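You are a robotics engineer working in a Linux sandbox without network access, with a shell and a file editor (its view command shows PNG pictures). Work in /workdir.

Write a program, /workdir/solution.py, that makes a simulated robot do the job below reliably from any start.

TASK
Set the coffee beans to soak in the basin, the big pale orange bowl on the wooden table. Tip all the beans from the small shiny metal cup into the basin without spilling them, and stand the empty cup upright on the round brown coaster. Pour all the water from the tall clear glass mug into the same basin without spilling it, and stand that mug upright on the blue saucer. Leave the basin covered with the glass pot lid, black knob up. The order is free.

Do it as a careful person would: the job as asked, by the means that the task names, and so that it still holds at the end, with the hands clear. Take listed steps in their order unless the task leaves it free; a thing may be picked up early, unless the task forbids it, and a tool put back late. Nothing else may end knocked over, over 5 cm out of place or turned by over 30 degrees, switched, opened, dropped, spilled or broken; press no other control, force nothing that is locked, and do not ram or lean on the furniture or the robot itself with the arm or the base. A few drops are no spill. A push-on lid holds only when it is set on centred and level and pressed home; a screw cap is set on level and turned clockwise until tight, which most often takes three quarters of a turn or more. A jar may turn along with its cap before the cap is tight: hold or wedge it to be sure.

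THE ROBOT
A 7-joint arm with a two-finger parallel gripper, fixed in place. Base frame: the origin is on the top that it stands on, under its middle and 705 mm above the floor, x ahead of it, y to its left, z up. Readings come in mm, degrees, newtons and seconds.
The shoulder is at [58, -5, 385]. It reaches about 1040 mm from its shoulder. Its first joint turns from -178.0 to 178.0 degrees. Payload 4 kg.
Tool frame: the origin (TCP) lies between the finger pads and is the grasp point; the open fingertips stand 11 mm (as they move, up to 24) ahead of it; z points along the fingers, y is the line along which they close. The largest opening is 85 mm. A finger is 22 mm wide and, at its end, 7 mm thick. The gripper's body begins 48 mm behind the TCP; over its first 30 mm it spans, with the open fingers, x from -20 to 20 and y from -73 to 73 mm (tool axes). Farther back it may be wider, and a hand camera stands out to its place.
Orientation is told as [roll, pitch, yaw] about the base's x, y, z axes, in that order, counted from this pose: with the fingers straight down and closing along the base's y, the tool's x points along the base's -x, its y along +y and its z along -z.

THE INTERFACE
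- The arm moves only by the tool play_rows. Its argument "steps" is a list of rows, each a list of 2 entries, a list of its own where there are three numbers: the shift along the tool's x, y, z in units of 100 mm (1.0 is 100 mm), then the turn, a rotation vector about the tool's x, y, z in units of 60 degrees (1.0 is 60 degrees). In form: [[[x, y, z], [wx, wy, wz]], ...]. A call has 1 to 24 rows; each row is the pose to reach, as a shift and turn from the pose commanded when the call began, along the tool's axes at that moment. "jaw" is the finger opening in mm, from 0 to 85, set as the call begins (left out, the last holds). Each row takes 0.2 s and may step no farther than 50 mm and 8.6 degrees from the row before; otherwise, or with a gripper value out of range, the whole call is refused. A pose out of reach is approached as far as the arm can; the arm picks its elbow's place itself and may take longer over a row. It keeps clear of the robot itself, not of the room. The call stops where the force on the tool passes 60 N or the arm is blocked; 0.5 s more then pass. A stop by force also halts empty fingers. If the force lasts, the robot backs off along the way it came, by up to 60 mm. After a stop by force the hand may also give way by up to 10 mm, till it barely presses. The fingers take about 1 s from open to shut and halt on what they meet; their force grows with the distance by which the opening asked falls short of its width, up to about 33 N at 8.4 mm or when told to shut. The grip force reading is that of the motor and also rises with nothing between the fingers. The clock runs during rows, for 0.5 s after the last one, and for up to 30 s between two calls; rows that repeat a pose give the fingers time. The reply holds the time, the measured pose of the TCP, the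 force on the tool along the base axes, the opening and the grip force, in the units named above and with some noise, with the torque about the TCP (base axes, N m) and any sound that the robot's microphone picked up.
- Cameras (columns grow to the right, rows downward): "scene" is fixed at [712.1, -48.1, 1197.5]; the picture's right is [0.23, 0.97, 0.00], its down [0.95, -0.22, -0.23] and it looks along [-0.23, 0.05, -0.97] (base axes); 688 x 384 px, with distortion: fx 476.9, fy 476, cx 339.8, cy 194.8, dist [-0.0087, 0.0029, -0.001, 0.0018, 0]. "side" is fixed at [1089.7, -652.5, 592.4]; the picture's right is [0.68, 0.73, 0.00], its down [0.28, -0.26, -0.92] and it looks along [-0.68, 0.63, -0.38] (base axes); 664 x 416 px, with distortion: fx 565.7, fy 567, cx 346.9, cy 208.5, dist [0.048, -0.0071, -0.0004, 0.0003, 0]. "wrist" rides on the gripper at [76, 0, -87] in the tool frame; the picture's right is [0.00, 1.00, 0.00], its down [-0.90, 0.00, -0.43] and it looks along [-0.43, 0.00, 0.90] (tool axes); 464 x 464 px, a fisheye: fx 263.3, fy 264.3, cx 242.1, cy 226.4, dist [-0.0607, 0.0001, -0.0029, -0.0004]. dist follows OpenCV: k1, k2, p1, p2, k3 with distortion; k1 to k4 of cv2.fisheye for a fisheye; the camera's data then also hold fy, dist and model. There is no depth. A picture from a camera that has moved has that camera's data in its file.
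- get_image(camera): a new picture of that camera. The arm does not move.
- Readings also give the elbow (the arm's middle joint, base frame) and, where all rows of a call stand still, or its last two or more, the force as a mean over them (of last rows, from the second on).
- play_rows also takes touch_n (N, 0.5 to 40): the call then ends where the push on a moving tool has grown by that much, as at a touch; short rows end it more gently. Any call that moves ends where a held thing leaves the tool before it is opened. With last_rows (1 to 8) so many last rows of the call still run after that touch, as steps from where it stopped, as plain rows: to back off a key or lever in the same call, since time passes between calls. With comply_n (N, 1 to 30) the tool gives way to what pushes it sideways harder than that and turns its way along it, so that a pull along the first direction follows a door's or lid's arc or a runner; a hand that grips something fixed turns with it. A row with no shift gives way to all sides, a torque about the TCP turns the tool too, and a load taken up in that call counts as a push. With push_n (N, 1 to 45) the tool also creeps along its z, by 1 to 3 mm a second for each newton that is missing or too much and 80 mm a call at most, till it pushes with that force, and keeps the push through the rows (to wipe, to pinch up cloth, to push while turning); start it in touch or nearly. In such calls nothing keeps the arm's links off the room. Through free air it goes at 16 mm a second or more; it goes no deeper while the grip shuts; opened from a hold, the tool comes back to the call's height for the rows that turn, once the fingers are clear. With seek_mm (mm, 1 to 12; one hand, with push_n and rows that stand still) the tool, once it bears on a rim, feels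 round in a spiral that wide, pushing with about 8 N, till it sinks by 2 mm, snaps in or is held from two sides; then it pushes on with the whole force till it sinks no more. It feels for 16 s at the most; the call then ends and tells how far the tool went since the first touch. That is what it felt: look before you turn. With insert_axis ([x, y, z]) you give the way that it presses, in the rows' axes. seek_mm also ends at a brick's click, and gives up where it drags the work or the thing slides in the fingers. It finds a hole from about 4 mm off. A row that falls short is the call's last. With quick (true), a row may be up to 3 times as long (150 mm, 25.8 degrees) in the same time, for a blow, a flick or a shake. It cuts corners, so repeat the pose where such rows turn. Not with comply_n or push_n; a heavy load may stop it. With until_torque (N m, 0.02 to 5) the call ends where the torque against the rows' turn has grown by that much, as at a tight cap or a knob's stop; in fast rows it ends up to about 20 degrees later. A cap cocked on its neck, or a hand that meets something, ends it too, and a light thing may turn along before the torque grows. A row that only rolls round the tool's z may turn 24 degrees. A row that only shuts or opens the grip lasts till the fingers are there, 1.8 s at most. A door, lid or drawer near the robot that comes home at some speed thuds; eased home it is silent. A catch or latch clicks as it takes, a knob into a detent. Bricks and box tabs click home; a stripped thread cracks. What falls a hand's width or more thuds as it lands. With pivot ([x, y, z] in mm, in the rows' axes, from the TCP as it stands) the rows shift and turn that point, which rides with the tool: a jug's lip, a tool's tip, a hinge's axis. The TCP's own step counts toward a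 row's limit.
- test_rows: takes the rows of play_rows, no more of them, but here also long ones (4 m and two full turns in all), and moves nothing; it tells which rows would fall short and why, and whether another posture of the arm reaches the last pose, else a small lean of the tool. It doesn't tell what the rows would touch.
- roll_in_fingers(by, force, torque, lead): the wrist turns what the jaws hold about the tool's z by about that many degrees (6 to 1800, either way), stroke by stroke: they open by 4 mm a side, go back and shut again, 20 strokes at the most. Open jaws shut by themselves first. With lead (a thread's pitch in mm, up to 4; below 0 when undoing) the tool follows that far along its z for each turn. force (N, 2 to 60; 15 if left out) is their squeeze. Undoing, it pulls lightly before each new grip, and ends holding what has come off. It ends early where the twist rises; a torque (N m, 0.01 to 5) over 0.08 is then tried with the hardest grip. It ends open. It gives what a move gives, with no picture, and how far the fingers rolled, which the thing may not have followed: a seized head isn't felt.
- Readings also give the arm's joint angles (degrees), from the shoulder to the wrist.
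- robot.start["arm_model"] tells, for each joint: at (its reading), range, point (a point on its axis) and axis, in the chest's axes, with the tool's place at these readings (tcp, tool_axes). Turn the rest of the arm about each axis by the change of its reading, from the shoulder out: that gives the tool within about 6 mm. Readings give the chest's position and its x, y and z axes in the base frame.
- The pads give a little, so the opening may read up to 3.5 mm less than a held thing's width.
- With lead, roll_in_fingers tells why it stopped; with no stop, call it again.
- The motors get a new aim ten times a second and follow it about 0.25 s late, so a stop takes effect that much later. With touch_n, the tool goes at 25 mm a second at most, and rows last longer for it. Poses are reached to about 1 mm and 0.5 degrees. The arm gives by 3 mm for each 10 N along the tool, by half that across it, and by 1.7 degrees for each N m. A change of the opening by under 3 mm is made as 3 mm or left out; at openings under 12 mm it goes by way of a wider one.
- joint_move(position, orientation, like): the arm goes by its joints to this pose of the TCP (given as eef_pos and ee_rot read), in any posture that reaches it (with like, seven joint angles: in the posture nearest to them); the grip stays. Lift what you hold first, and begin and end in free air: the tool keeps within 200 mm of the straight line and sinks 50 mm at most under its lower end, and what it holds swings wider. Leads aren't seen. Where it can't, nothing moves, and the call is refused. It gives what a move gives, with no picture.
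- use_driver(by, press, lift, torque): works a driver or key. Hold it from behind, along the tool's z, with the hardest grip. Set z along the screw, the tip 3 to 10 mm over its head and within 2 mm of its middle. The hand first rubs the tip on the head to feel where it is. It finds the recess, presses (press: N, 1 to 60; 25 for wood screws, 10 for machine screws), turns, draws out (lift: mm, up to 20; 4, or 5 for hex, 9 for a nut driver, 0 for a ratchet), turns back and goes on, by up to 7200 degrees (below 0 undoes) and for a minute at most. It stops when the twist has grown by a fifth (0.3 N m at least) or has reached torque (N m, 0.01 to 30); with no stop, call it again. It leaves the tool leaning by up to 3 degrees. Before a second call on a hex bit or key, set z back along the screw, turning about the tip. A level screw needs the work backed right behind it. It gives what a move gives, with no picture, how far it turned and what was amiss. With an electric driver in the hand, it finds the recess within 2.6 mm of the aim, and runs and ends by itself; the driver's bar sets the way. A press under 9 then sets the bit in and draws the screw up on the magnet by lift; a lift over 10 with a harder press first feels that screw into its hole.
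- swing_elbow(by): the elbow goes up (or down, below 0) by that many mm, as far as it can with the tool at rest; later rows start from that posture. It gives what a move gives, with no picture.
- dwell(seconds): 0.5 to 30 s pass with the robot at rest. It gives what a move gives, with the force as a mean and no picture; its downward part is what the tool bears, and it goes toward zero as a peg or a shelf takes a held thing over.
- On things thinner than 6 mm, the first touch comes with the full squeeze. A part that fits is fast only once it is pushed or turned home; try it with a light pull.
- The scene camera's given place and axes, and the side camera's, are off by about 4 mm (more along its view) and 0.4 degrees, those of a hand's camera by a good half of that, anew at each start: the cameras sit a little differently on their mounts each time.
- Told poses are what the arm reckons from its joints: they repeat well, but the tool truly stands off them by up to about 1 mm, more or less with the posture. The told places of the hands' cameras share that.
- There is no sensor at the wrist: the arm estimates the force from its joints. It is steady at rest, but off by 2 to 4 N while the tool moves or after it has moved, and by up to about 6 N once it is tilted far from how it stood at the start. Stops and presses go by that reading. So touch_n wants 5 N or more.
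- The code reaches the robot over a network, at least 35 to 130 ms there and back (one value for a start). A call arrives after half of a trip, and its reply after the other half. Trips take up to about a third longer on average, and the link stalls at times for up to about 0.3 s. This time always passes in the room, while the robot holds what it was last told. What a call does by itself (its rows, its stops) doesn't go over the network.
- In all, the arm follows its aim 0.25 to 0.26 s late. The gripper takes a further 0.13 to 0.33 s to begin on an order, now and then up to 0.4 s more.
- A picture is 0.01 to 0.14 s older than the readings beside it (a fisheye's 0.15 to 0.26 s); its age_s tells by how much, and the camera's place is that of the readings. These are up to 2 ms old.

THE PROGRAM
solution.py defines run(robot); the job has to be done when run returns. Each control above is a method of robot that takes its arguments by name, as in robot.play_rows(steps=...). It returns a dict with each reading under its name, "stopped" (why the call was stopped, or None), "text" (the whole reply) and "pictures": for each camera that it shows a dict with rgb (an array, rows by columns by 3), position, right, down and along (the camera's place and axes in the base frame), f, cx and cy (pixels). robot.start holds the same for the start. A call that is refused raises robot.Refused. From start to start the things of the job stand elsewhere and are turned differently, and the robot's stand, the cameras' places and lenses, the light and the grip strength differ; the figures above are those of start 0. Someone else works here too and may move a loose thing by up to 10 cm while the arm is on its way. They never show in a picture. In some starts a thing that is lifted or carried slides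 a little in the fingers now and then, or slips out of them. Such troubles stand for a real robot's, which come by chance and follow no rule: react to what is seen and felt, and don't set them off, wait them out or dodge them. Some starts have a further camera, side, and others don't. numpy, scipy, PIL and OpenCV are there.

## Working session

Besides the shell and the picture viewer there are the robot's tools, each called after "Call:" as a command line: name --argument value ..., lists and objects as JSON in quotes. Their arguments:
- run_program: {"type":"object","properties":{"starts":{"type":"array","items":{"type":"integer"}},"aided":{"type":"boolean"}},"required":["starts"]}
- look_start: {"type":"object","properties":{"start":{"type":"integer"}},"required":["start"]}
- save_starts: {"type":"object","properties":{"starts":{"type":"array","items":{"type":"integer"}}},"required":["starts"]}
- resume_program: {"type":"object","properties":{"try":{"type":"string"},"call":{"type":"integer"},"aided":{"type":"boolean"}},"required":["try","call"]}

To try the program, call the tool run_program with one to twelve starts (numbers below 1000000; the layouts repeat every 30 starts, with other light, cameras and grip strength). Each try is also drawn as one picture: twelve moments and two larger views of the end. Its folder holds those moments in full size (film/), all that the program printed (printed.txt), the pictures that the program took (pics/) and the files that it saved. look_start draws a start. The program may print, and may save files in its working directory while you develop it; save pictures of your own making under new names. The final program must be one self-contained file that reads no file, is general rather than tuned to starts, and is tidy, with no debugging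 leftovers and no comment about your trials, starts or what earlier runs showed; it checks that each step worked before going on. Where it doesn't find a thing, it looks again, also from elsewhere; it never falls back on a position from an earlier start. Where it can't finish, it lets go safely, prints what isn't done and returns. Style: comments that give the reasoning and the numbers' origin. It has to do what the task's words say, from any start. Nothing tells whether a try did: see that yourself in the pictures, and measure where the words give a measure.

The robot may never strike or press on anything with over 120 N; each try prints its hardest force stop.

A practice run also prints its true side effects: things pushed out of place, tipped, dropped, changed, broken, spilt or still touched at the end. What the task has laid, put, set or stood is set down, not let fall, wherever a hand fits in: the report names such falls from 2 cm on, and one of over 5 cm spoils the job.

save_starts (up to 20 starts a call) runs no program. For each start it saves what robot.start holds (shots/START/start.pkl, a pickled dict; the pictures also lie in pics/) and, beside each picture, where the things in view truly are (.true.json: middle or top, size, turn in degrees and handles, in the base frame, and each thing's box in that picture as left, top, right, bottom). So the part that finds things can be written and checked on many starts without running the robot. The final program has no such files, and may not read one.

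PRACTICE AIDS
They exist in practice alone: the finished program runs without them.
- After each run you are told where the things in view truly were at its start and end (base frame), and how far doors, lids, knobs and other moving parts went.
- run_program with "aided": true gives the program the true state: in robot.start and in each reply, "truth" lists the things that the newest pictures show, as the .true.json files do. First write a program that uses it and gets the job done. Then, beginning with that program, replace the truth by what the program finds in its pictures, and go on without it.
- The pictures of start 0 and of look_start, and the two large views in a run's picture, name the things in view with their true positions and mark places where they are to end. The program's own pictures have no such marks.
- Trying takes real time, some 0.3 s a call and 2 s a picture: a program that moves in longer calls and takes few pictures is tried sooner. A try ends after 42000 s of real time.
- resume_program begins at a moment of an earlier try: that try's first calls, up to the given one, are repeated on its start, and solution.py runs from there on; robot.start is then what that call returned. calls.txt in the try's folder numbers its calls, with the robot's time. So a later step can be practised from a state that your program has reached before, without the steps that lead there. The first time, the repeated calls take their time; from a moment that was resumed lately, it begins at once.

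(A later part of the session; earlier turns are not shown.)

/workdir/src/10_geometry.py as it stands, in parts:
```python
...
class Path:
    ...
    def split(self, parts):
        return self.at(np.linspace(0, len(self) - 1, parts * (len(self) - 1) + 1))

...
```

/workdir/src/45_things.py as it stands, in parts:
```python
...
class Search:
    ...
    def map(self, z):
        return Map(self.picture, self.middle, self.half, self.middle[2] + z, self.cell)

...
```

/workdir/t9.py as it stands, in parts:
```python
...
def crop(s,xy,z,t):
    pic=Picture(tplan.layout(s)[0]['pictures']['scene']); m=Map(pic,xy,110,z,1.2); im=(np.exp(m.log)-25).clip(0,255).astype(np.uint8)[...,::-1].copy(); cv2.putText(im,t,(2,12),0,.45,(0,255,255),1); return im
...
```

View /workdir/v/a.png

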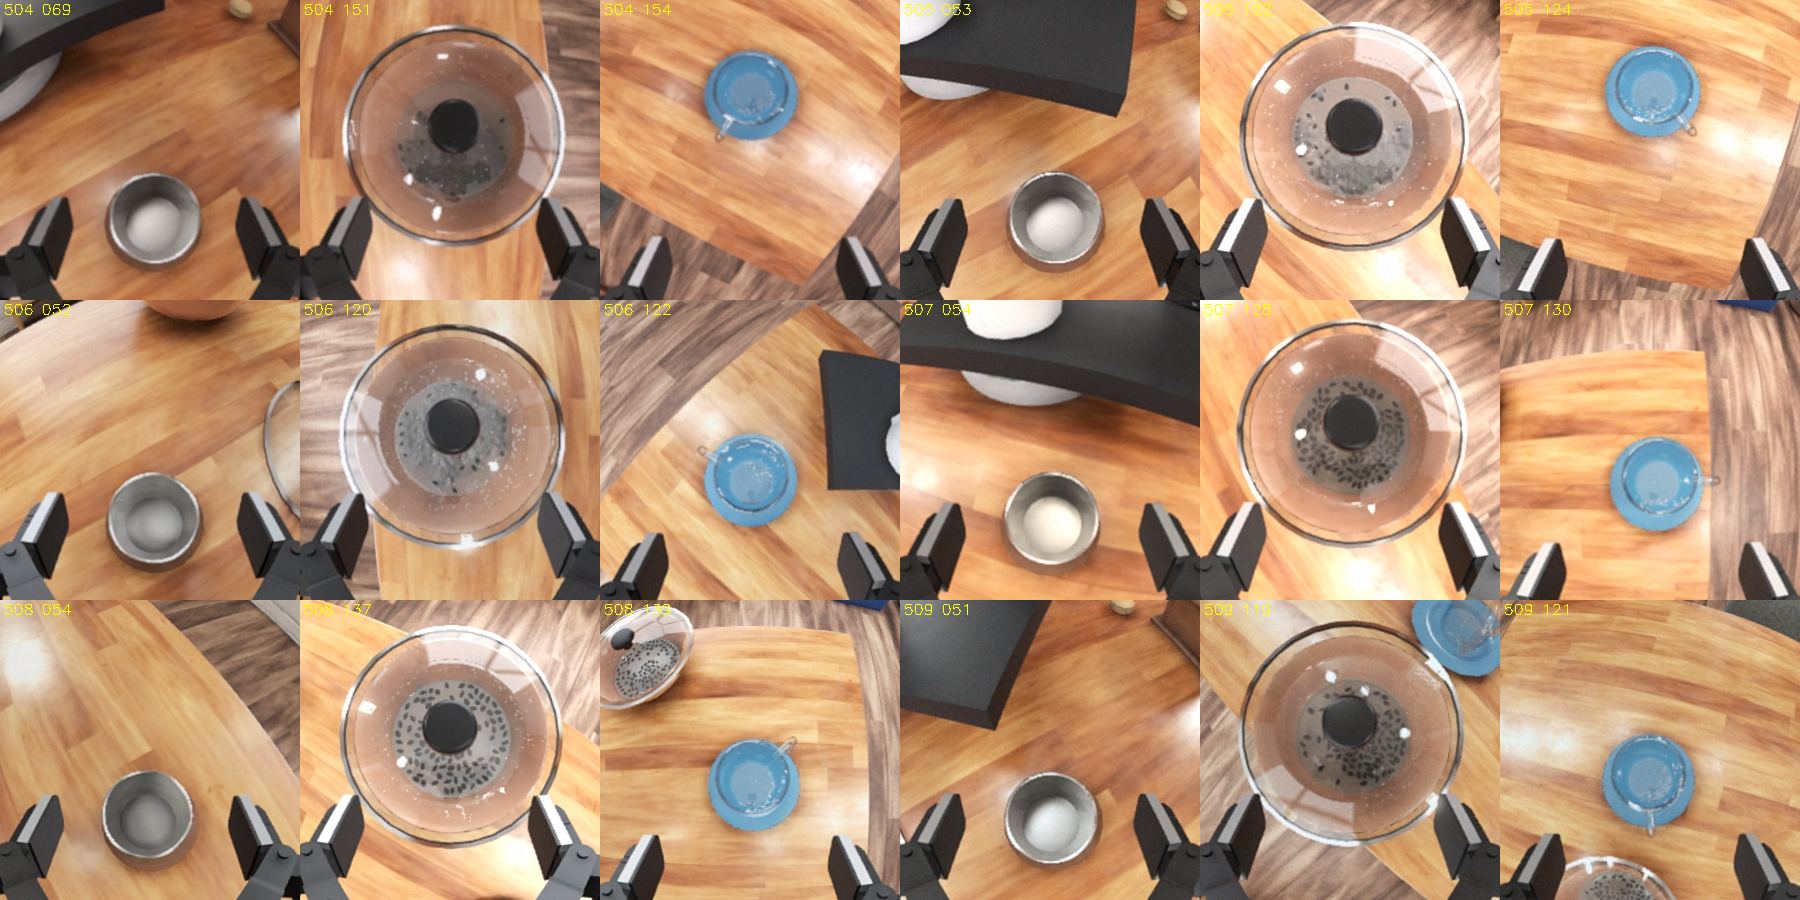

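View /workdir/v/b.png

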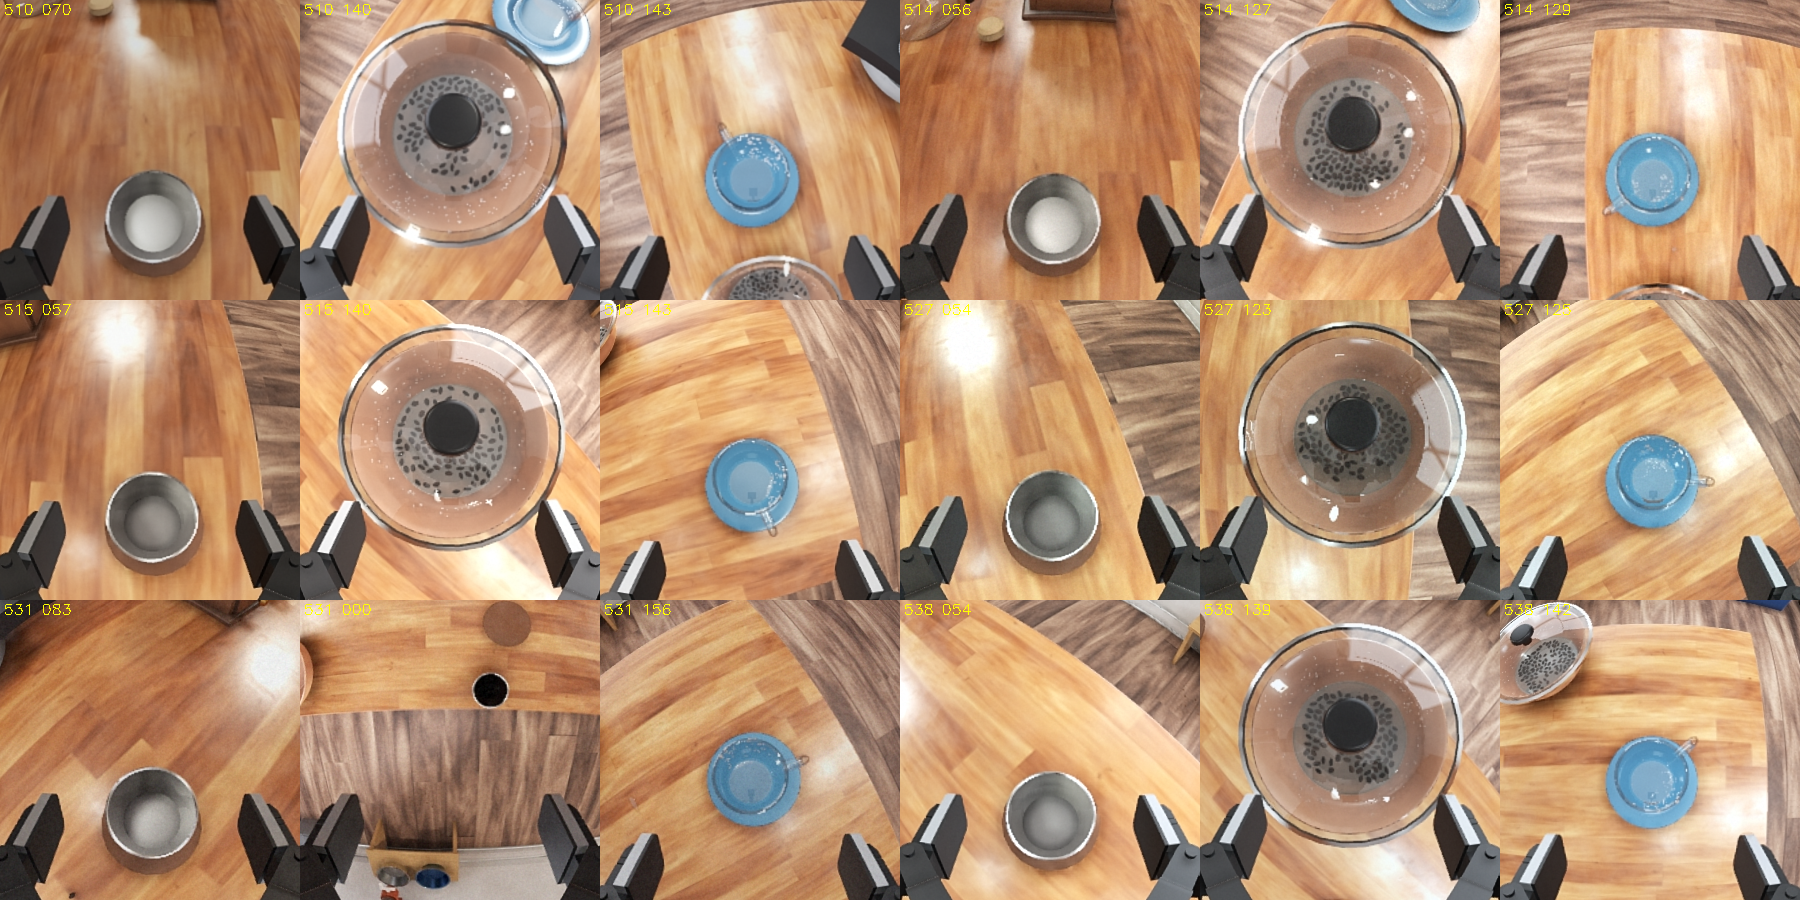

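```bash
cd /workdir && ls runs/024_start531 && ls runs/024_start531/pics | head -80 && cat runs/024_start531/printed.txt | head -60 && cmp solution.py old/solution_024.py && echo same
```

```text
calls.txt
film
film.png
pics
printed.txt
solution.py
000_scene.json
000_scene.png
000_side.json
000_side.png
000_wrist.json
000_wrist.png
001_scene.json
001_scene.png
005_wrist.json
005_wrist.png
009_scene.json
009_scene.png
012_wrist.json
012_wrist.png
014_wrist.json
014_wrist.png
018_wrist.json
018_wrist.png
021_wrist.json
021_wrist.png
035_scene.json
035_scene.png
037_wrist.json
037_wrist.png
042_wrist.json
042_wrist.png
044_wrist.json
044_wrist.png
050_wrist.json
050_wrist.png
055_wrist.json
055_wrist.png
059_wrist.json
059_wrist.png
066_wrist.json
066_wrist.png
073_wrist.json
073_wrist.png
076_wrist.json
076_wrist.png
081_wrist.json
081_wrist.png
083_wrist.json
083_wrist.png
084_scene.json
084_scene.png
089_wrist.json
089_wrist.png
091_wrist.json
091_wrist.png
096_wrist.json
096_wrist.png
101_wrist.json
101_wrist.png
105_wrist.json
105_wrist.png
111_wrist.json
111_wrist.png
117_wrist.json
117_wrist.png
120_wrist.json
120_wrist.png
123_wrist.json
123_wrist.png
125_wrist.json
125_wrist.png
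130_wrist.json
130_wrist.png
132_wrist.json
132_wrist.png
133_scene.json
133_scene.png
136_wrist.json
136_wrist.png
138_wrist.json
138_wrist.png
143_wrist.json
143_wrist.png
146_wrist.json
146_wrist.png
Setback: the cup has slipped out.
same
```

View /workdir/runs/024_start531/pics/154_wrist.png

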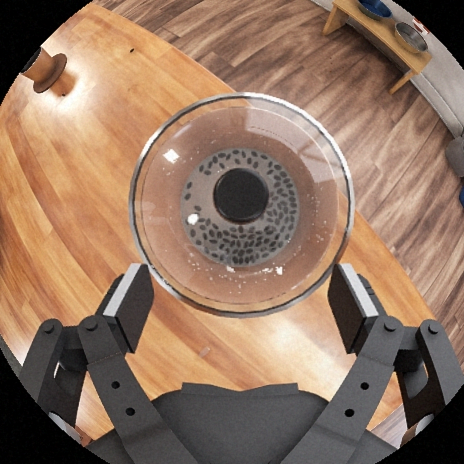

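```bash
cd /workdir && ls runs/024_start531/pics/*scene.png && python3 - <<'E'
from PIL import Image
import glob
d='runs/024_start531/pics/'
fs=sorted(glob.glob(d+'*_scene.png'))
ims=[Image.open(f).convert('RGB') for f in fs]
print([ (f[-13:],i.size) for f,i in zip(fs,ims)])
sel=[ims[1],ims[3],ims[4],ims[-1]]
w,h=sel[0].size
m=Image.new('RGB',(2*w,2*h))
for k,i in enumerate(sel): m.paste(i,((k%2)*w,(k//2)*h))
m.save('v/s531.png')
ws=[Image.open(d+'%03d_wrist.png'%n).convert('RGB') for n in (14,18,21,37,42,83)]
w,h=ws[0].size
m=Image.new('RGB',(3*w,2*h))
for k,i in enumerate(ws): m.paste(i,((k%3)*w,(k//3)*h))
m.save('v/w531.png')
E
sed -n 1,45p runs/024_start531/calls.txt | cut -c1-200
```

```text
runs/024_start531/pics/000_scene.png
runs/024_start531/pics/001_scene.png
runs/024_start531/pics/009_scene.png
runs/024_start531/pics/035_scene.png
runs/024_start531/pics/084_scene.png
runs/024_start531/pics/133_scene.png
runs/024_start531/pics/157_scene.png
[('000_scene.png', (688, 384)), ('001_scene.png', (688, 384)), ('009_scene.png', (688, 384)), ('035_scene.png', (688, 384)), ('084_scene.png', (688, 384)), ('133_scene.png', (688, 384)), ('157_scene.png', (688, 384))]
1 0.1 s get_image
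2 8.7 s joint_move
3 12.9 s joint_move
4 13.1 s get_image
5 14.4 s play_rows
6 18.5 s play_rows
7 18.6 s get_image
8 32.2 s joint_move
9 32.4 s get_image
10 34.1 s play_rows
11 34.2 s get_image
12 38.5 s play_rows
13 41.3 s play_rows
14 41.4 s get_image
15 47.1 s play_rows
16 47.2 s get_image
17 49.8 s play_rows
18 51.7 s play_rows
19 52.9 s play_rows
20 53.1 s test_rows
21 54.7 s play_rows
22 56.8 s play_rows
23 58.8 s play_rows
24 62.0 s play_rows
25 64.2 s play_rows
26 66.5 s play_rows
27 66.6 s get_image
28 69.3 s joint_move
29 69.5 s get_image
30 81.4 s joint_move
31 87.6 s joint_move
32 87.7 s get_image
33 89.4 s play_rows
34 89.5 s get_image
35 93.8 s play_rows
36 96.4 s play_rows
37 100.6 s play_rows
38 100.8 s get_image
39 101.8 s test_rows
40 106.1 s play_rows
41 108.7 s play_rows
42 108.9 s get_image
43 112.3 s play_rows
44 116.3 s play_rows
45 116.5 s get_image
```

View /workdir/v/s531.png

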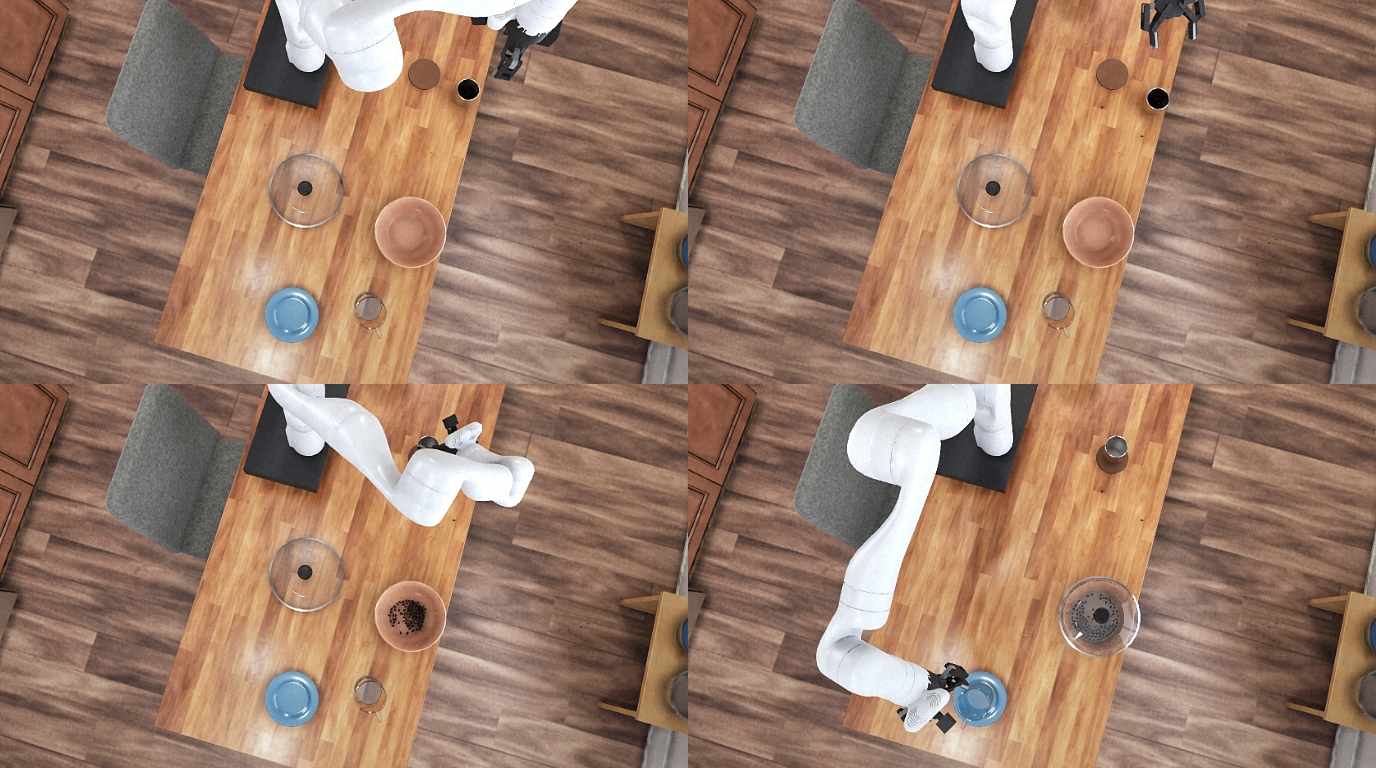

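View /workdir/v/w531.png

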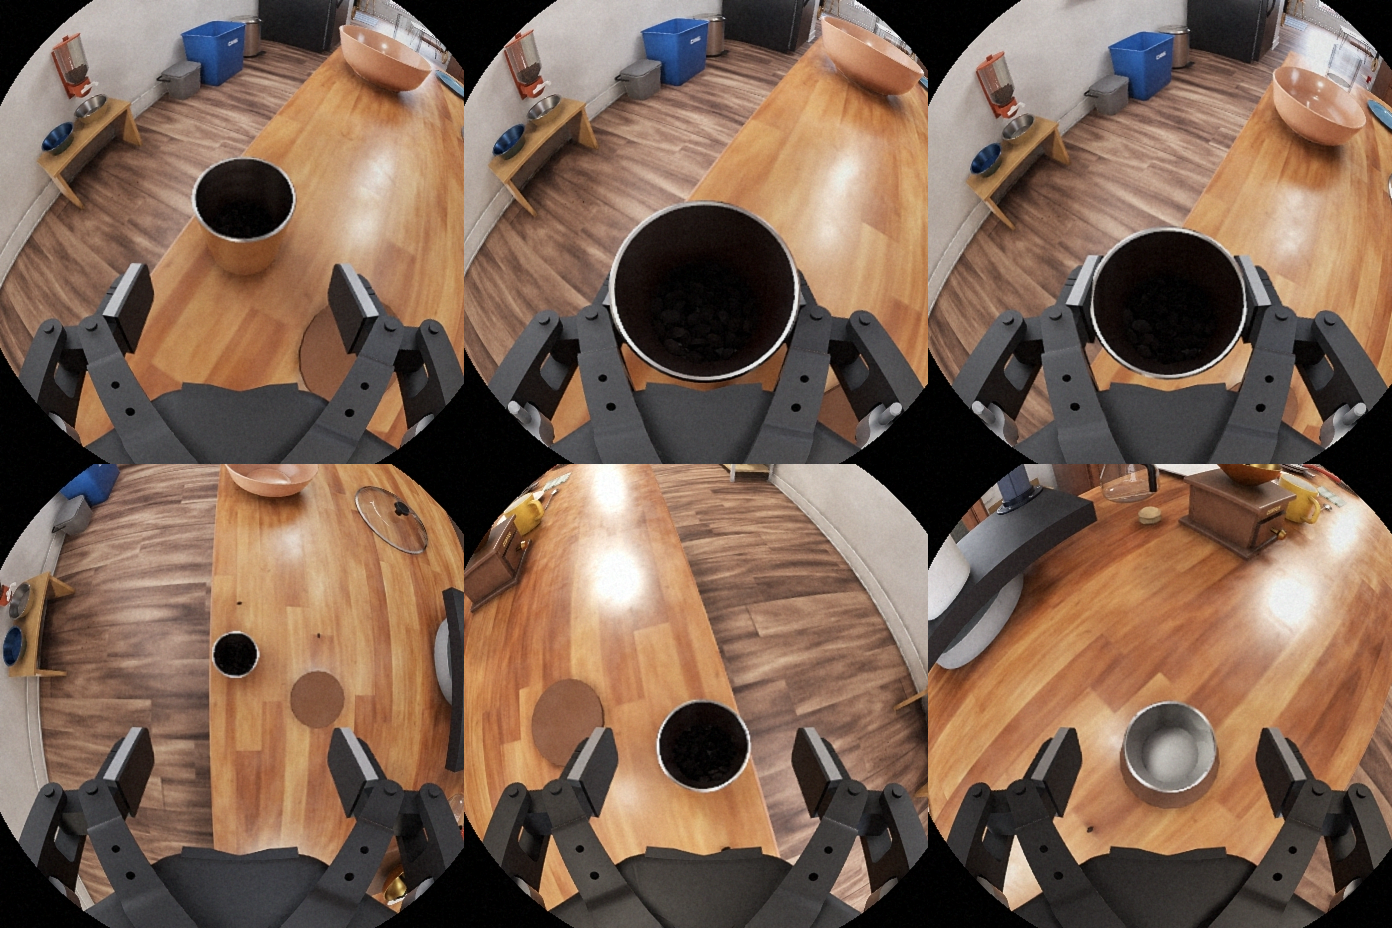

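```bash
cd /workdir && cat > t40.py <<'E'
"""List small dark specks that are in the last scene picture of a try but not in its first ones."""
import sys, glob, cv2, numpy as np
from PIL import Image
def specks(f):
    g=cv2.cvtColor(np.array(Image.open(f).convert('RGB')),cv2.COLOR_RGB2GRAY).astype(np.float32)
    bg=cv2.medianBlur(g.astype(np.uint8),9).astype(np.float32)
    return cv2.GaussianBlur(g,(0,0),0.6)/np.maximum(bg,20), bg
tiles=[]
for b in sys.argv[1:]:
  for d in sorted(glob.glob('runs/%s_start*'%b)):
    fs=sorted(glob.glob(d+'/pics/*_scene.png'))
    r0=[specks(f) for f in fs[:3]]
    out={}
    for f in fs[-3:]:
        r,bg=specks(f)
        ok=np.zeros(r.shape,bool)
        for ra,ba in r0:
            k=np.median(bg/np.maximum(ba,1))
            same=np.abs(bg/np.maximum(ba*k,1)-1)<0.25
            ok|=same&(cv2.erode(ra,np.ones((3,3)))>0.88)
        flat=cv2.dilate(bg,np.ones((9,9)))-cv2.erode(bg,np.ones((9,9)))<45
        m=((r<0.72)&ok&flat&(bg>60)).astype(np.uint8)
        n,lab,st,c=cv2.connectedComponentsWithStats(m)
        out[f]=[tuple(np.round(c[i]).astype(int)) for i in range(1,n) if st[i,4]<=16]
    allp=[(f,p) for f in out for p in out[f]]
    keep=[]
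    for f,p in allp:
        if sum(1 for g,q in allp if g!=f and abs(p[0]-q[0])<=1 and abs(p[1]-q[1])<=1)>=1 and not any(abs(p[0]-q[0])<=2 and abs(p[1]-q[1])<=2 for _,q in keep):
            keep.append((f,p))
    print(d,len(fs),[tuple(map(int,p)) for _,p in keep])
    for f,p in keep:
        im=Image.open(f).convert('RGB').crop((p[0]-25,p[1]-25,p[0]+25,p[1]+25)).resize((150,150),Image.BICUBIC)
        a=np.array(im); cv2.putText(a,d[-3:],(2,14),0,0.5,(0,255,0),1); tiles.append(a)
if tiles:
    tiles=tiles[:54]
    while len(tiles)%9: tiles.append(np.zeros_like(tiles[0]))
    Image.fromarray(np.vstack([np.hstack(tiles[i:i+9]) for i in range(0,len(tiles),9)])).save('v/specks.png')
E
python3 t40.py 022 023 024; ls src; wc -l src/*
```

```text
runs/022_start452 7 []
runs/022_start481 5 [(324, 180)]
runs/022_start482 7 []
runs/022_start483 7 [(386, 247)]
runs/022_start484 5 []
runs/022_start485 5 []
runs/022_start486 5 [(149, 44), (146, 74), (150, 78)]
runs/022_start487 7 [(431, 194), (340, 290), (345, 290), (295, 294), (300, 302), (303, 306), (301, 310), (307, 309), (330, 309), (337, 311), (315, 317), (323, 317)]
runs/022_start488 6 []
runs/022_start489 5 [(222, 66)]
runs/022_start490 5 [(65, 0), (384, 132), (372, 136), (380, 142), (312, 275)]
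runs/022_start491 6 [(248, 62)]
runs/023_start492 5 [(303, 178), (319, 203)]
runs/023_start493 5 [(353, 324)]
runs/023_start494 6 [(262, 326)]
runs/023_start495 5 []
runs/023_start496 7 [(317, 273), (313, 275), (309, 277), (310, 284), (429, 310)]
runs/023_start497 11 [(322, 248), (327, 250), (307, 254), (323, 252), (314, 258), (303, 260), (303, 264), (302, 267), (308, 267), (305, 272), (300, 279), (305, 285), (313, 285), (308, 288), (308, 250)]
runs/023_start498 5 [(367, 230), (380, 238), (380, 244), (390, 249)]
runs/023_start499 5 [(328, 291), (334, 291)]
runs/023_start500 5 []
runs/023_start501 6 [(685, 59), (298, 276), (300, 281), (317, 282), (327, 296), (327, 300), (317, 304), (324, 306), (307, 300)]
runs/023_start502 5 []
runs/023_start503 5 [(384, 127)]
runs/024_start504 8 [(430, 290), (426, 266)]
runs/024_start505 5 [(533, 3), (528, 5), (538, 59), (366, 276)]
runs/024_start506 5 [(347, 298)]
runs/024_start507 5 []
runs/024_start508 5 [(542, 17), (534, 23), (529, 25), (620, 26), (572, 34), (626, 32), (610, 43), (353, 302)]
runs/024_start509 5 []
runs/024_start510 7 [(438, 327)]
runs/024_start514 5 [(368, 157)]
runs/024_start515 7 [(310, 48)]
runs/024_start527 5 []
runs/024_start531 7 [(454, 136), (414, 107), (404, 210), (400, 212), (412, 212), (398, 218), (417, 218), (395, 218), (394, 224), (422, 222), (425, 227), (425, 230), (428, 235)]
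runs/024_start538 5 [(215, 6), (189, 31)]
10_geometry.py
20_planner.py
30_arm.py
40_vision.py
45_things.py
50_survey.py
60_job.py
  196 src/10_geometry.py
  370 src/20_planner.py
  144 src/30_arm.py
  180 src/40_vision.py
  235 src/45_things.py
  199 src/50_survey.py
  400 src/60_job.py
 1724 total
```

```bash
cd /workdir && cat > t41.py <<'E'
"""First and last scene picture of each try, with the candidate specks ringed."""
import sys, glob, cv2, numpy as np
from PIL import Image
ds=[d for b in sys.argv[1].split(',') for d in sorted(glob.glob('runs/%s_start*'%b))][int(sys.argv[2]):int(sys.argv[3])]
tiles=[]
for d in ds:
    fs=sorted(glob.glob(d+'/pics/*_scene.png'))
    a=np.array(Image.open(fs[-1]).convert('RGB'))
    a=cv2.resize(a,(688,384)); cv2.putText(a,d[-3:],(4,20),0,0.7,(0,255,0),2); tiles.append(a)
while len(tiles)%2: tiles.append(np.zeros_like(tiles[0]))
Image.fromarray(np.vstack([np.hstack(tiles[i:i+2]) for i in range(0,len(tiles),2)])).save(sys.argv[4])
E
python3 t41.py 024 0 6 v/e1.png; python3 t41.py 024 6 12 v/e2.png; python3 t40.py 024 >/dev/null
```

```text
(no output)
```

View /workdir/v/specks.png

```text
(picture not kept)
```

```bash
cd /workdir && cat src/60_job.py
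```

```text
# ----------------------------------------------------------------------------------------------
# The job.
# ----------------------------------------------------------------------------------------------

WIDTH = {"cup": 60.5, "mug": 78, "lid": 41.4}  # what the opening reads with the thing held
# How far off its target's middle a thing may stand: the cup's foot then lies wholly on the
# coaster, the mug's level in the saucer's well, and the lid's edge outside the basin's rim.
ON_TARGET = {"cup": 12, "mug": 12, "lid": 10}


class Job(Survey):
    def __init__(self, robot):
        super().__init__(robot)
        self.taken = None  # the Grip as it was when the fingers closed
        self.misread = False  # whether touch has belied what the held vessel's rim seemed to show
        self.way_back = None  # the path that rights a tipped vessel
        self.poured_at = None  # the pose over the basin that the held vessel has come by
        self.doubts = set()

    def full(self, name):
        return name != "lid" and name not in self.emptied

    def done(self, name):
        return (name in self.standing() and not self.full(name) and self.where[name][2] > 0
                and distance(self.where[name], self.where[TARGET[name]]) < ON_TARGET[name])

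    def first_time(self, *doubt):
        """A weak sign of trouble is followed up once; if it comes again, it is a false one."""
        new = doubt not in self.doubts
        self.doubts.add(doubt)
        return new

    # -- checks --------------------------------------------------------------------------------

    def check_still_there(self, name, picture, slack):
        """A last look from the side, where only a match away from the known place counts.

        The mug shows by its water, whose unknown level blurs its place along the line of sight.
        """
        mark, along = ("water", 55) if name == "mug" else (None, slack + 6)
        score, place = self.search(name, picture, self.where[name], mark=mark)
        off = place - self.where[name]
        if abs(off @ self.arm.R[:, 1]) > slack or np.linalg.norm(off) > along:
            if score > 0.8 or score > 0.5 and self.first_time("moved", name):
                self.where[name] = place
                raise self.moved(name)

    def check_width(self):
        if abs(self.arm.gap - WIDTH[self.held.name]) > 5:
            raise Setback(f"the {self.held.name} has slipped out")

    def check_grip(self):
        """See how the thing lies in the fingers now, and give the picture for other uses."""
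        self.check_width()
        picture = self.wrist_picture()
        if self.held.name in RIM and not self.misread:
            *shift, swivel = fit_rim(picture, self.arm.here, [self.held, self.taken], 2)
            swivel *= abs(swivel) > 5  # the fit scatters by about 3 mm and 4 degrees
            if swivel or np.linalg.norm(shift) > 4:
                self.held = self.held.after_slide(shift, swivel)
        return picture

    def check_firm(self):
        """A full vessel that has slid far could swivel or drop as it is tipped: take it afresh."""
        now, then = self.held, self.taken
        slide = np.hypot(now.ahead, now.height - then.height)
        if self.full(now.name) and (slide > 16 or abs(now.dip - then.dip) > 16):
            self.recover()
            self.put_back()
            raise Setback(f"the {now.name} has slid in the fingers")

    def confirm(self, target):
        """Measure the target past the load; through the lid's glass, that needs no move."""
        arm, start, planned = self.arm, self.arm.here, self.where[target]
        found = self.held.name == "lid" and self.locate(target, self.check_grip())
        for _, pose in [] if found else self.planner.lookouts(self.held, arm.q, start, target):
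            arm.go(pose)
            found = self.locate(target, self.check_grip())
            arm.go(start)
            if found:
                break
        if not found and self.first_time("unseen", target):
            raise self.lost(target)
        if distance(planned, self.where[target]) > SLACK:
            raise self.moved(target)

    # -- taking and leaving --------------------------------------------------------------------

    def reach(self, options):
        """Go to the first grasp (cost, grip, azimuth, posture, ...) that the arm can get to."""
        for option in options:
            if self.arm.travel(option[3]):
                return option
        raise Setback("there is no way to grasp")

    def close_on(self, name, pose):
        """Feel the last of the way round a thing, and shut the fingers on it."""
        if self.arm.move(pose, speed=40, touch_n=8):
            self.unsure.add(name)
            raise Setback(f"the hand met something on its way round the {name}")
        if abs(self.arm.jaw(0) - WIDTH[name]) > 5:
            self.unsure.add(name)
            raise Setback(f"the fingers missed the {name}")
        self.misread, self.poured_at = False, None

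    def grasp(self, options):
        """Reach for a standing thing, measure it from there and take it; gives the option used."""
        arm, option = self.arm, self.reach(options)
        grip, az = option[1:3]
        name, planned, picture = grip.name, self.where[grip.name], self.wrist_picture()
        if not self.locate(name, picture):
            raise self.lost(name)
        if self.done(name):
            raise Setback(f"the {name} stands well after all")
        if name == "cup" and self.mouth:
            raise Setback("the cup lies on its side")
        way = self.planner.approach(grip, self.where[name], az)
        if (distance(planned, self.where[name]) > SLACK
                or np.isinf(self.planner.follow(arm.q, way.split(2), [name])[1][0])):
            raise self.moved(name)
        if name == "mug":
            self.handle = handle_direction(picture, self.where[name], self.handle)
            if abs(wrap(self.handle - az - grip.handle)) > 12:
                raise Setback("the mug's handle points another way")
        arm.go(way[1:3])
        self.check_still_there(name, self.wrist_picture(), 9)
        self.close_on(name, way[3:])
        self.held = self.taken = grip
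        if name == "cup" and not self.wrist_shift.any():
            # Centred by the fingers and still standing, its rim shows the wrist camera's error.
            error = fit_rim(self.wrist_picture(), arm.here, [grip], 8)[:3]
            self.wrist_shift = -np.clip(error, -8, 8)
        return option

    def turn_mug(self):
        """Turn the mug where it stands, just off the table, so that its handle points away."""
        _, grip, az, _, by = self.grasp(self.planner.twists(self.handle))
        place = self.where["mug"]
        turns = turn(UP, az + np.linspace(0, by, 9))
        self.arm.go(grip.tool(place + 3 * UP, turns), speed=20, spin=25)
        self.touch_down(place, az + by)
        self.arm.go(self.let_go(place, az + by), speed=100)

    def pick_up(self, name):
        """Grasp a thing and raise it gently, straight up, to the height at which it is carried."""
        for turns_left in (3, 2, 1, 0):
            handle = self.handle if name == "mug" else None
            options = self.planner.errands(name, self.full(name), handle)
            if options or name != "mug" or not turns_left:
                break
            self.turn_mug()
        _, grip, az, _ = self.grasp(options)
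        way = self.planner.lift(grip, self.where[name], az)
        self.where[name] = at_height(way.p[-1], self.where[name][2])
        self.arm.go(way + grip.upright(at_height(way.p[-1], CARRY), az), speed=40)

    def pick_up_fallen_cup(self):
        """Take the lying cup, and right it on the way to a posture that can set it down."""
        arm, planner = self.arm, self.planner
        az = self.reach(planner.grasps([FALLEN_GRIP], np.array(self.mouth)))[2]
        way = planner.approach(FALLEN_GRIP, self.where["cup"], az)
        self.unsure.add("cup")  # whatever goes wrong from here on, it is measured afresh
        arm.go(way[2:3])
        if greyness_of_end(self.wrist_picture(), self.where["cup"], az) < 0.25:
            self.mouth = [az + 180]
            raise Setback("the lying cup's mouth is not at this end")
        self.close_on("cup", way[3:])
        self.mouth, width = [], arm.gap
        arm.go(arm.shifted(CARRY * UP), speed=40)
        if arm.gap < width - 2:  # the pads are past its widest part, so it is laid down again
            arm.move(way[3:], speed=40, touch_n=6)
            raise Setback("the lying cup has slid in the fingers")
        self.held = self.taken = GRIPS["cup"][0]
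        self.where["cup"] = planner.seat("coaster")
        self.unsure.discard("cup")
        options = [(cost + np.abs(q - arm.q).max() / 100, q)
                   for cost, _, _, q, _ in planner.grasps([self.held], AZIMUTHS)]
        if not any(arm.travel(q, ["cup"], self.held.balls()) for _, q in cheapest(options, 12)):
            raise Setback("there is no way to right the cup")

    def carry_over(self, seat, ignore):
        """Carry what is held to high over a seat; gives the azimuth to set it down with, if any."""
        grip, arm = self.held, self.arm
        for _, az in self.planner.set_downs(grip, arm.q, arm.here, seat, ignore):
            way = self.planner.carry(grip, arm.here, grip.upright(seat, az, LIFT))
            if arm.can_follow(way):
                arm.go(way[:-2])
                return az
        return None

    def come_down(self, seat, az):
        """Lower what is held from the carrying height till it is borne; see touch_down."""
        above = self.held.upright(seat, az, LIFT)
        self.arm.go(self.planner.carry(self.held, self.arm.here, above)[-2:], speed=100)
        for _ in range(3):  # a correction is itself checked, from the pose that it leads to
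            grip = self.held
            self.check_grip()
            if self.held == grip:
                break
            self.arm.go(self.held.upright(seat, az, LIFT), speed=60)
        return self.touch_down(seat, az)

    def touch_down(self, seat, az):
        """Sink slowly till what is held is borne; gives how far over the seat that is."""
        grip, arm = self.held, self.arm
        for _ in range(3):  # the force reading may jump in free air, so a high touch is repeated
            before = arm.p[2]
            if not arm.move(grip.upright(seat, az, -14), speed=12, touch_n=6):
                self.held, self.misread = self.taken, True  # it hangs less low than it seemed to
                raise Setback(f"nothing bears the {grip.name}")
            self.check_width()
            high = arm.p[2] - grip.height - seat[2]
            if high < 6 or before - arm.p[2] < 2:
                break
        return high

    def let_go(self, seat, az):
        """Open the fingers; gives the way out, which ends looking down on the thing."""
        grip, self.held = self.held, None
        self.arm.jaw(85)
        self.where[grip.name] = seat
        if grip.handle is not None:
            self.handle = az + grip.handle
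        way = self.planner.approach(grip, seat, az)[::-1]
        return Path(way.p + (self.arm.p - way.p[0]), way.R)[1:]

    def put_back(self):
        """Stand what is held on free ground, if need be going back by the way that it came."""
        name, arm = self.held.name, self.arm
        for place in self.planner.free_ground(name):
            ignore = [name] + [TARGET[name]] * bool(place[2])
            az = self.carry_over(place, ignore)
            if az is None and self.poured_at:
                way, self.poured_at = self.planner.carry(self.held, arm.here, self.poured_at), None
                arm.go(way[:-2])
                az = self.carry_over(place, ignore)
            if az is not None:
                self.come_down(place, az)
                arm.go(self.let_go(place, az), speed=100)
                return
        raise Setback(f"there is no way to put the {name} back")

    def put_down_by_feel(self):
        """The last resort: level to the nearest free ground, down till it is borne, and open."""
        name, arm = self.held.name, self.arm
        place = min(self.planner.free_ground(name) or [arm.p], key=lambda p: distance(p, arm.p))
        arm.move(Path(at_height(place, arm.p[2]), arm.R), speed=60)
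        place, az = at_height(arm.p, 0), bearing(arm.R)
        self.touch_down(place, az)
        self.let_go(place, az)
        self.unsure.add(name)
        self.recover()

    def free_hand(self):
        """Tells whether the hand is empty now; what cannot be set down is not let fall."""
        for step in 3 * [self.put_back] + 2 * [self.put_down_by_feel]:
            if self.held:
                self.attempt(step)
        return not self.held

    # -- the steps of the task -----------------------------------------------------------------

    def pour(self):
        name, arm, planner = self.held.name, self.arm, self.planner
        for _, az, side, _ in planner.pours(self.held, arm.q, arm.here):
            tips = planner.tipping(self.held, az, side)[0]
            way = planner.carry(self.held, arm.here, tips[:1])
            if arm.can_follow(way + tips):
                break
        else:
            self.put_back()
            raise Setback(f"there is no way to pour from the {name} as it was held")
        arm.go(way[:-2])
        self.confirm("basin")
        self.check_firm()
        tips = planner.tipping(self.held, az, side)[0]
        self.way_back = tips[::-1]
        arm.go(tips[:6], spin=20)  # to 50 degrees, for a last look before anything leaves
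        self.check_still_there("basin", self.check_grip(), 20)
        self.check_firm()
        tips = planner.tipping(self.held, az, side)[0]
        self.way_back = tips[::-1]
        arm.go(tips[6:], spin=8)  # slowly, so that it trickles rather than gushes
        arm.rest(1.5)
        if name == "cup":
            self.check_width()
            empty = not beans_left(self.wrist_picture(), arm.here, self.held)
        else:  # water cannot stay in a mug that is seen to be tipped so far
            self.check_grip()
            axis = arm.R @ hand_axes(0, self.held.dip)[2]
            empty = axis[2] < np.cos(np.radians(EMPTY_TILT[name] + 8))
        if not empty:
            if self.first_time("not empty", name):
                raise Setback(f"the {name} is not yet empty")
            print(f"Not done: something seems to be left in the {name}.")
        self.emptied.add(name)
        arm.go(self.way_back)
        self.way_back, self.poured_at = None, tips[:1]

    def put_on_target(self):
        name, arm = self.held.name, self.arm
        target = TARGET[name]
        az = self.carry_over(self.planner.seat(target), [name, target])
        if az is None:
            self.put_back()
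            raise Setback(f"there is no way to the {target} with the {name} as it was held")
        self.confirm(target)
        seat = self.planner.seat(target)
        if self.come_down(seat, az) > 7 and self.first_time("high", name):
            raise Setback(f"the {name} met something over the {target}")
        way = self.let_go(seat, az)
        arm.go(way[:1], speed=80)
        if name != "lid":  # the lid's edge would be taken for the basin's
            picture = self.wrist_picture()
            if name == "cup":
                picture.hide([cylinder_points(seat, 34, seat[2] + np.array([0, 72]))])
            self.locate(target, picture)
        arm.go(way[1:], speed=120)
        if not self.locate(name, self.wrist_picture()):
            self.unsure.add(name)
            raise Setback(f"the {name} is not where it was set down")
        if not self.done(name):
            raise Setback(f"the {name} stands off the middle of the {target}")

    def recover(self):
        """Get to a safe state: what is held upright and lifted, or else the hand open and clear."""
        arm = self.arm
        if self.held and abs(arm.jaw(0) - WIDTH[self.held.name]) > 5:
            name, self.held = self.held.name, None
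            seat = self.planner.seat(TARGET[name])
            over_seat = distance(arm.p, seat) < SIZE[TARGET[name]][0]
            self.where[name] = at_height(arm.p, seat[2] if over_seat else 0)
            self.unsure.add(name)
        if self.way_back:
            nearest = np.abs(rotvec(self.way_back.R @ arm.R.T)).sum(1).argmin()
            arm.move(self.way_back[nearest:])
            self.way_back = None
        if not self.held and arm.gap < 80:
            arm.jaw(85)
        if not self.held and arm.p[2] < 200:
            arm.move(arm.shifted(-70 * arm.R[:, 2]), speed=60)
        arm.rise(260)
        if self.held:
            arm.move(Path(arm.p, hand_axes(bearing(arm.R), self.held.dip)))

    def attempt(self, step, *arguments):
        """Tells whether a step worked; if not, gets ready for another go."""
        try:
            step(*arguments)
            return True
        except (Setback, self.robot.Refused) as setback:
            print(f"Setback: {setback}.")
            self.recover()
            return False

    def errand(self, name):
        """Empty a vessel into the basin and stand it on its target, or put the lid on."""
        finished = self.emptied - {name}
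        self.survey(set(SIZE) - finished - {TARGET[other] for other in finished})
        if self.done(name):
            return
        if name == "cup" and self.mouth:
            self.pick_up_fallen_cup()
        elif not self.held:
            self.pick_up(name)
        self.check_grip()
        self.check_firm()
        if self.full(name):
            self.pour()
        self.put_on_target()

    def review(self):
        """See that all still stands; this also leaves the hand high and clear."""
        if "mug" in self.standing():
            known = self.where["mug"]
            self.inspect("mug")
            if distance(known, self.where["mug"]) < 20:  # within the error of a look from so high
                self.where["mug"] = known
        self.survey(set(SIZE))


def run(robot):
    job = Job(robot)
    for _ in range(3):  # later rounds take up what went wrong or was disturbed meanwhile
        for name in TARGET:
            if not job.done(name) and (name != "lid" or len(job.emptied) == 2):
                any(job.attempt(job.errand, name) for _ in range(6))
            if not job.free_hand():
                break
        job.attempt(job.review)
        if job.held or all(job.done(name) for name in TARGET):
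            break
    job.recover()
    for name, target in TARGET.items():
        if job.full(name):
            print(f"Not done: the {name} has not been emptied into the basin.")
        if not job.done(name):
            print(f"Not done: the {name} is not on the {target}.")
```

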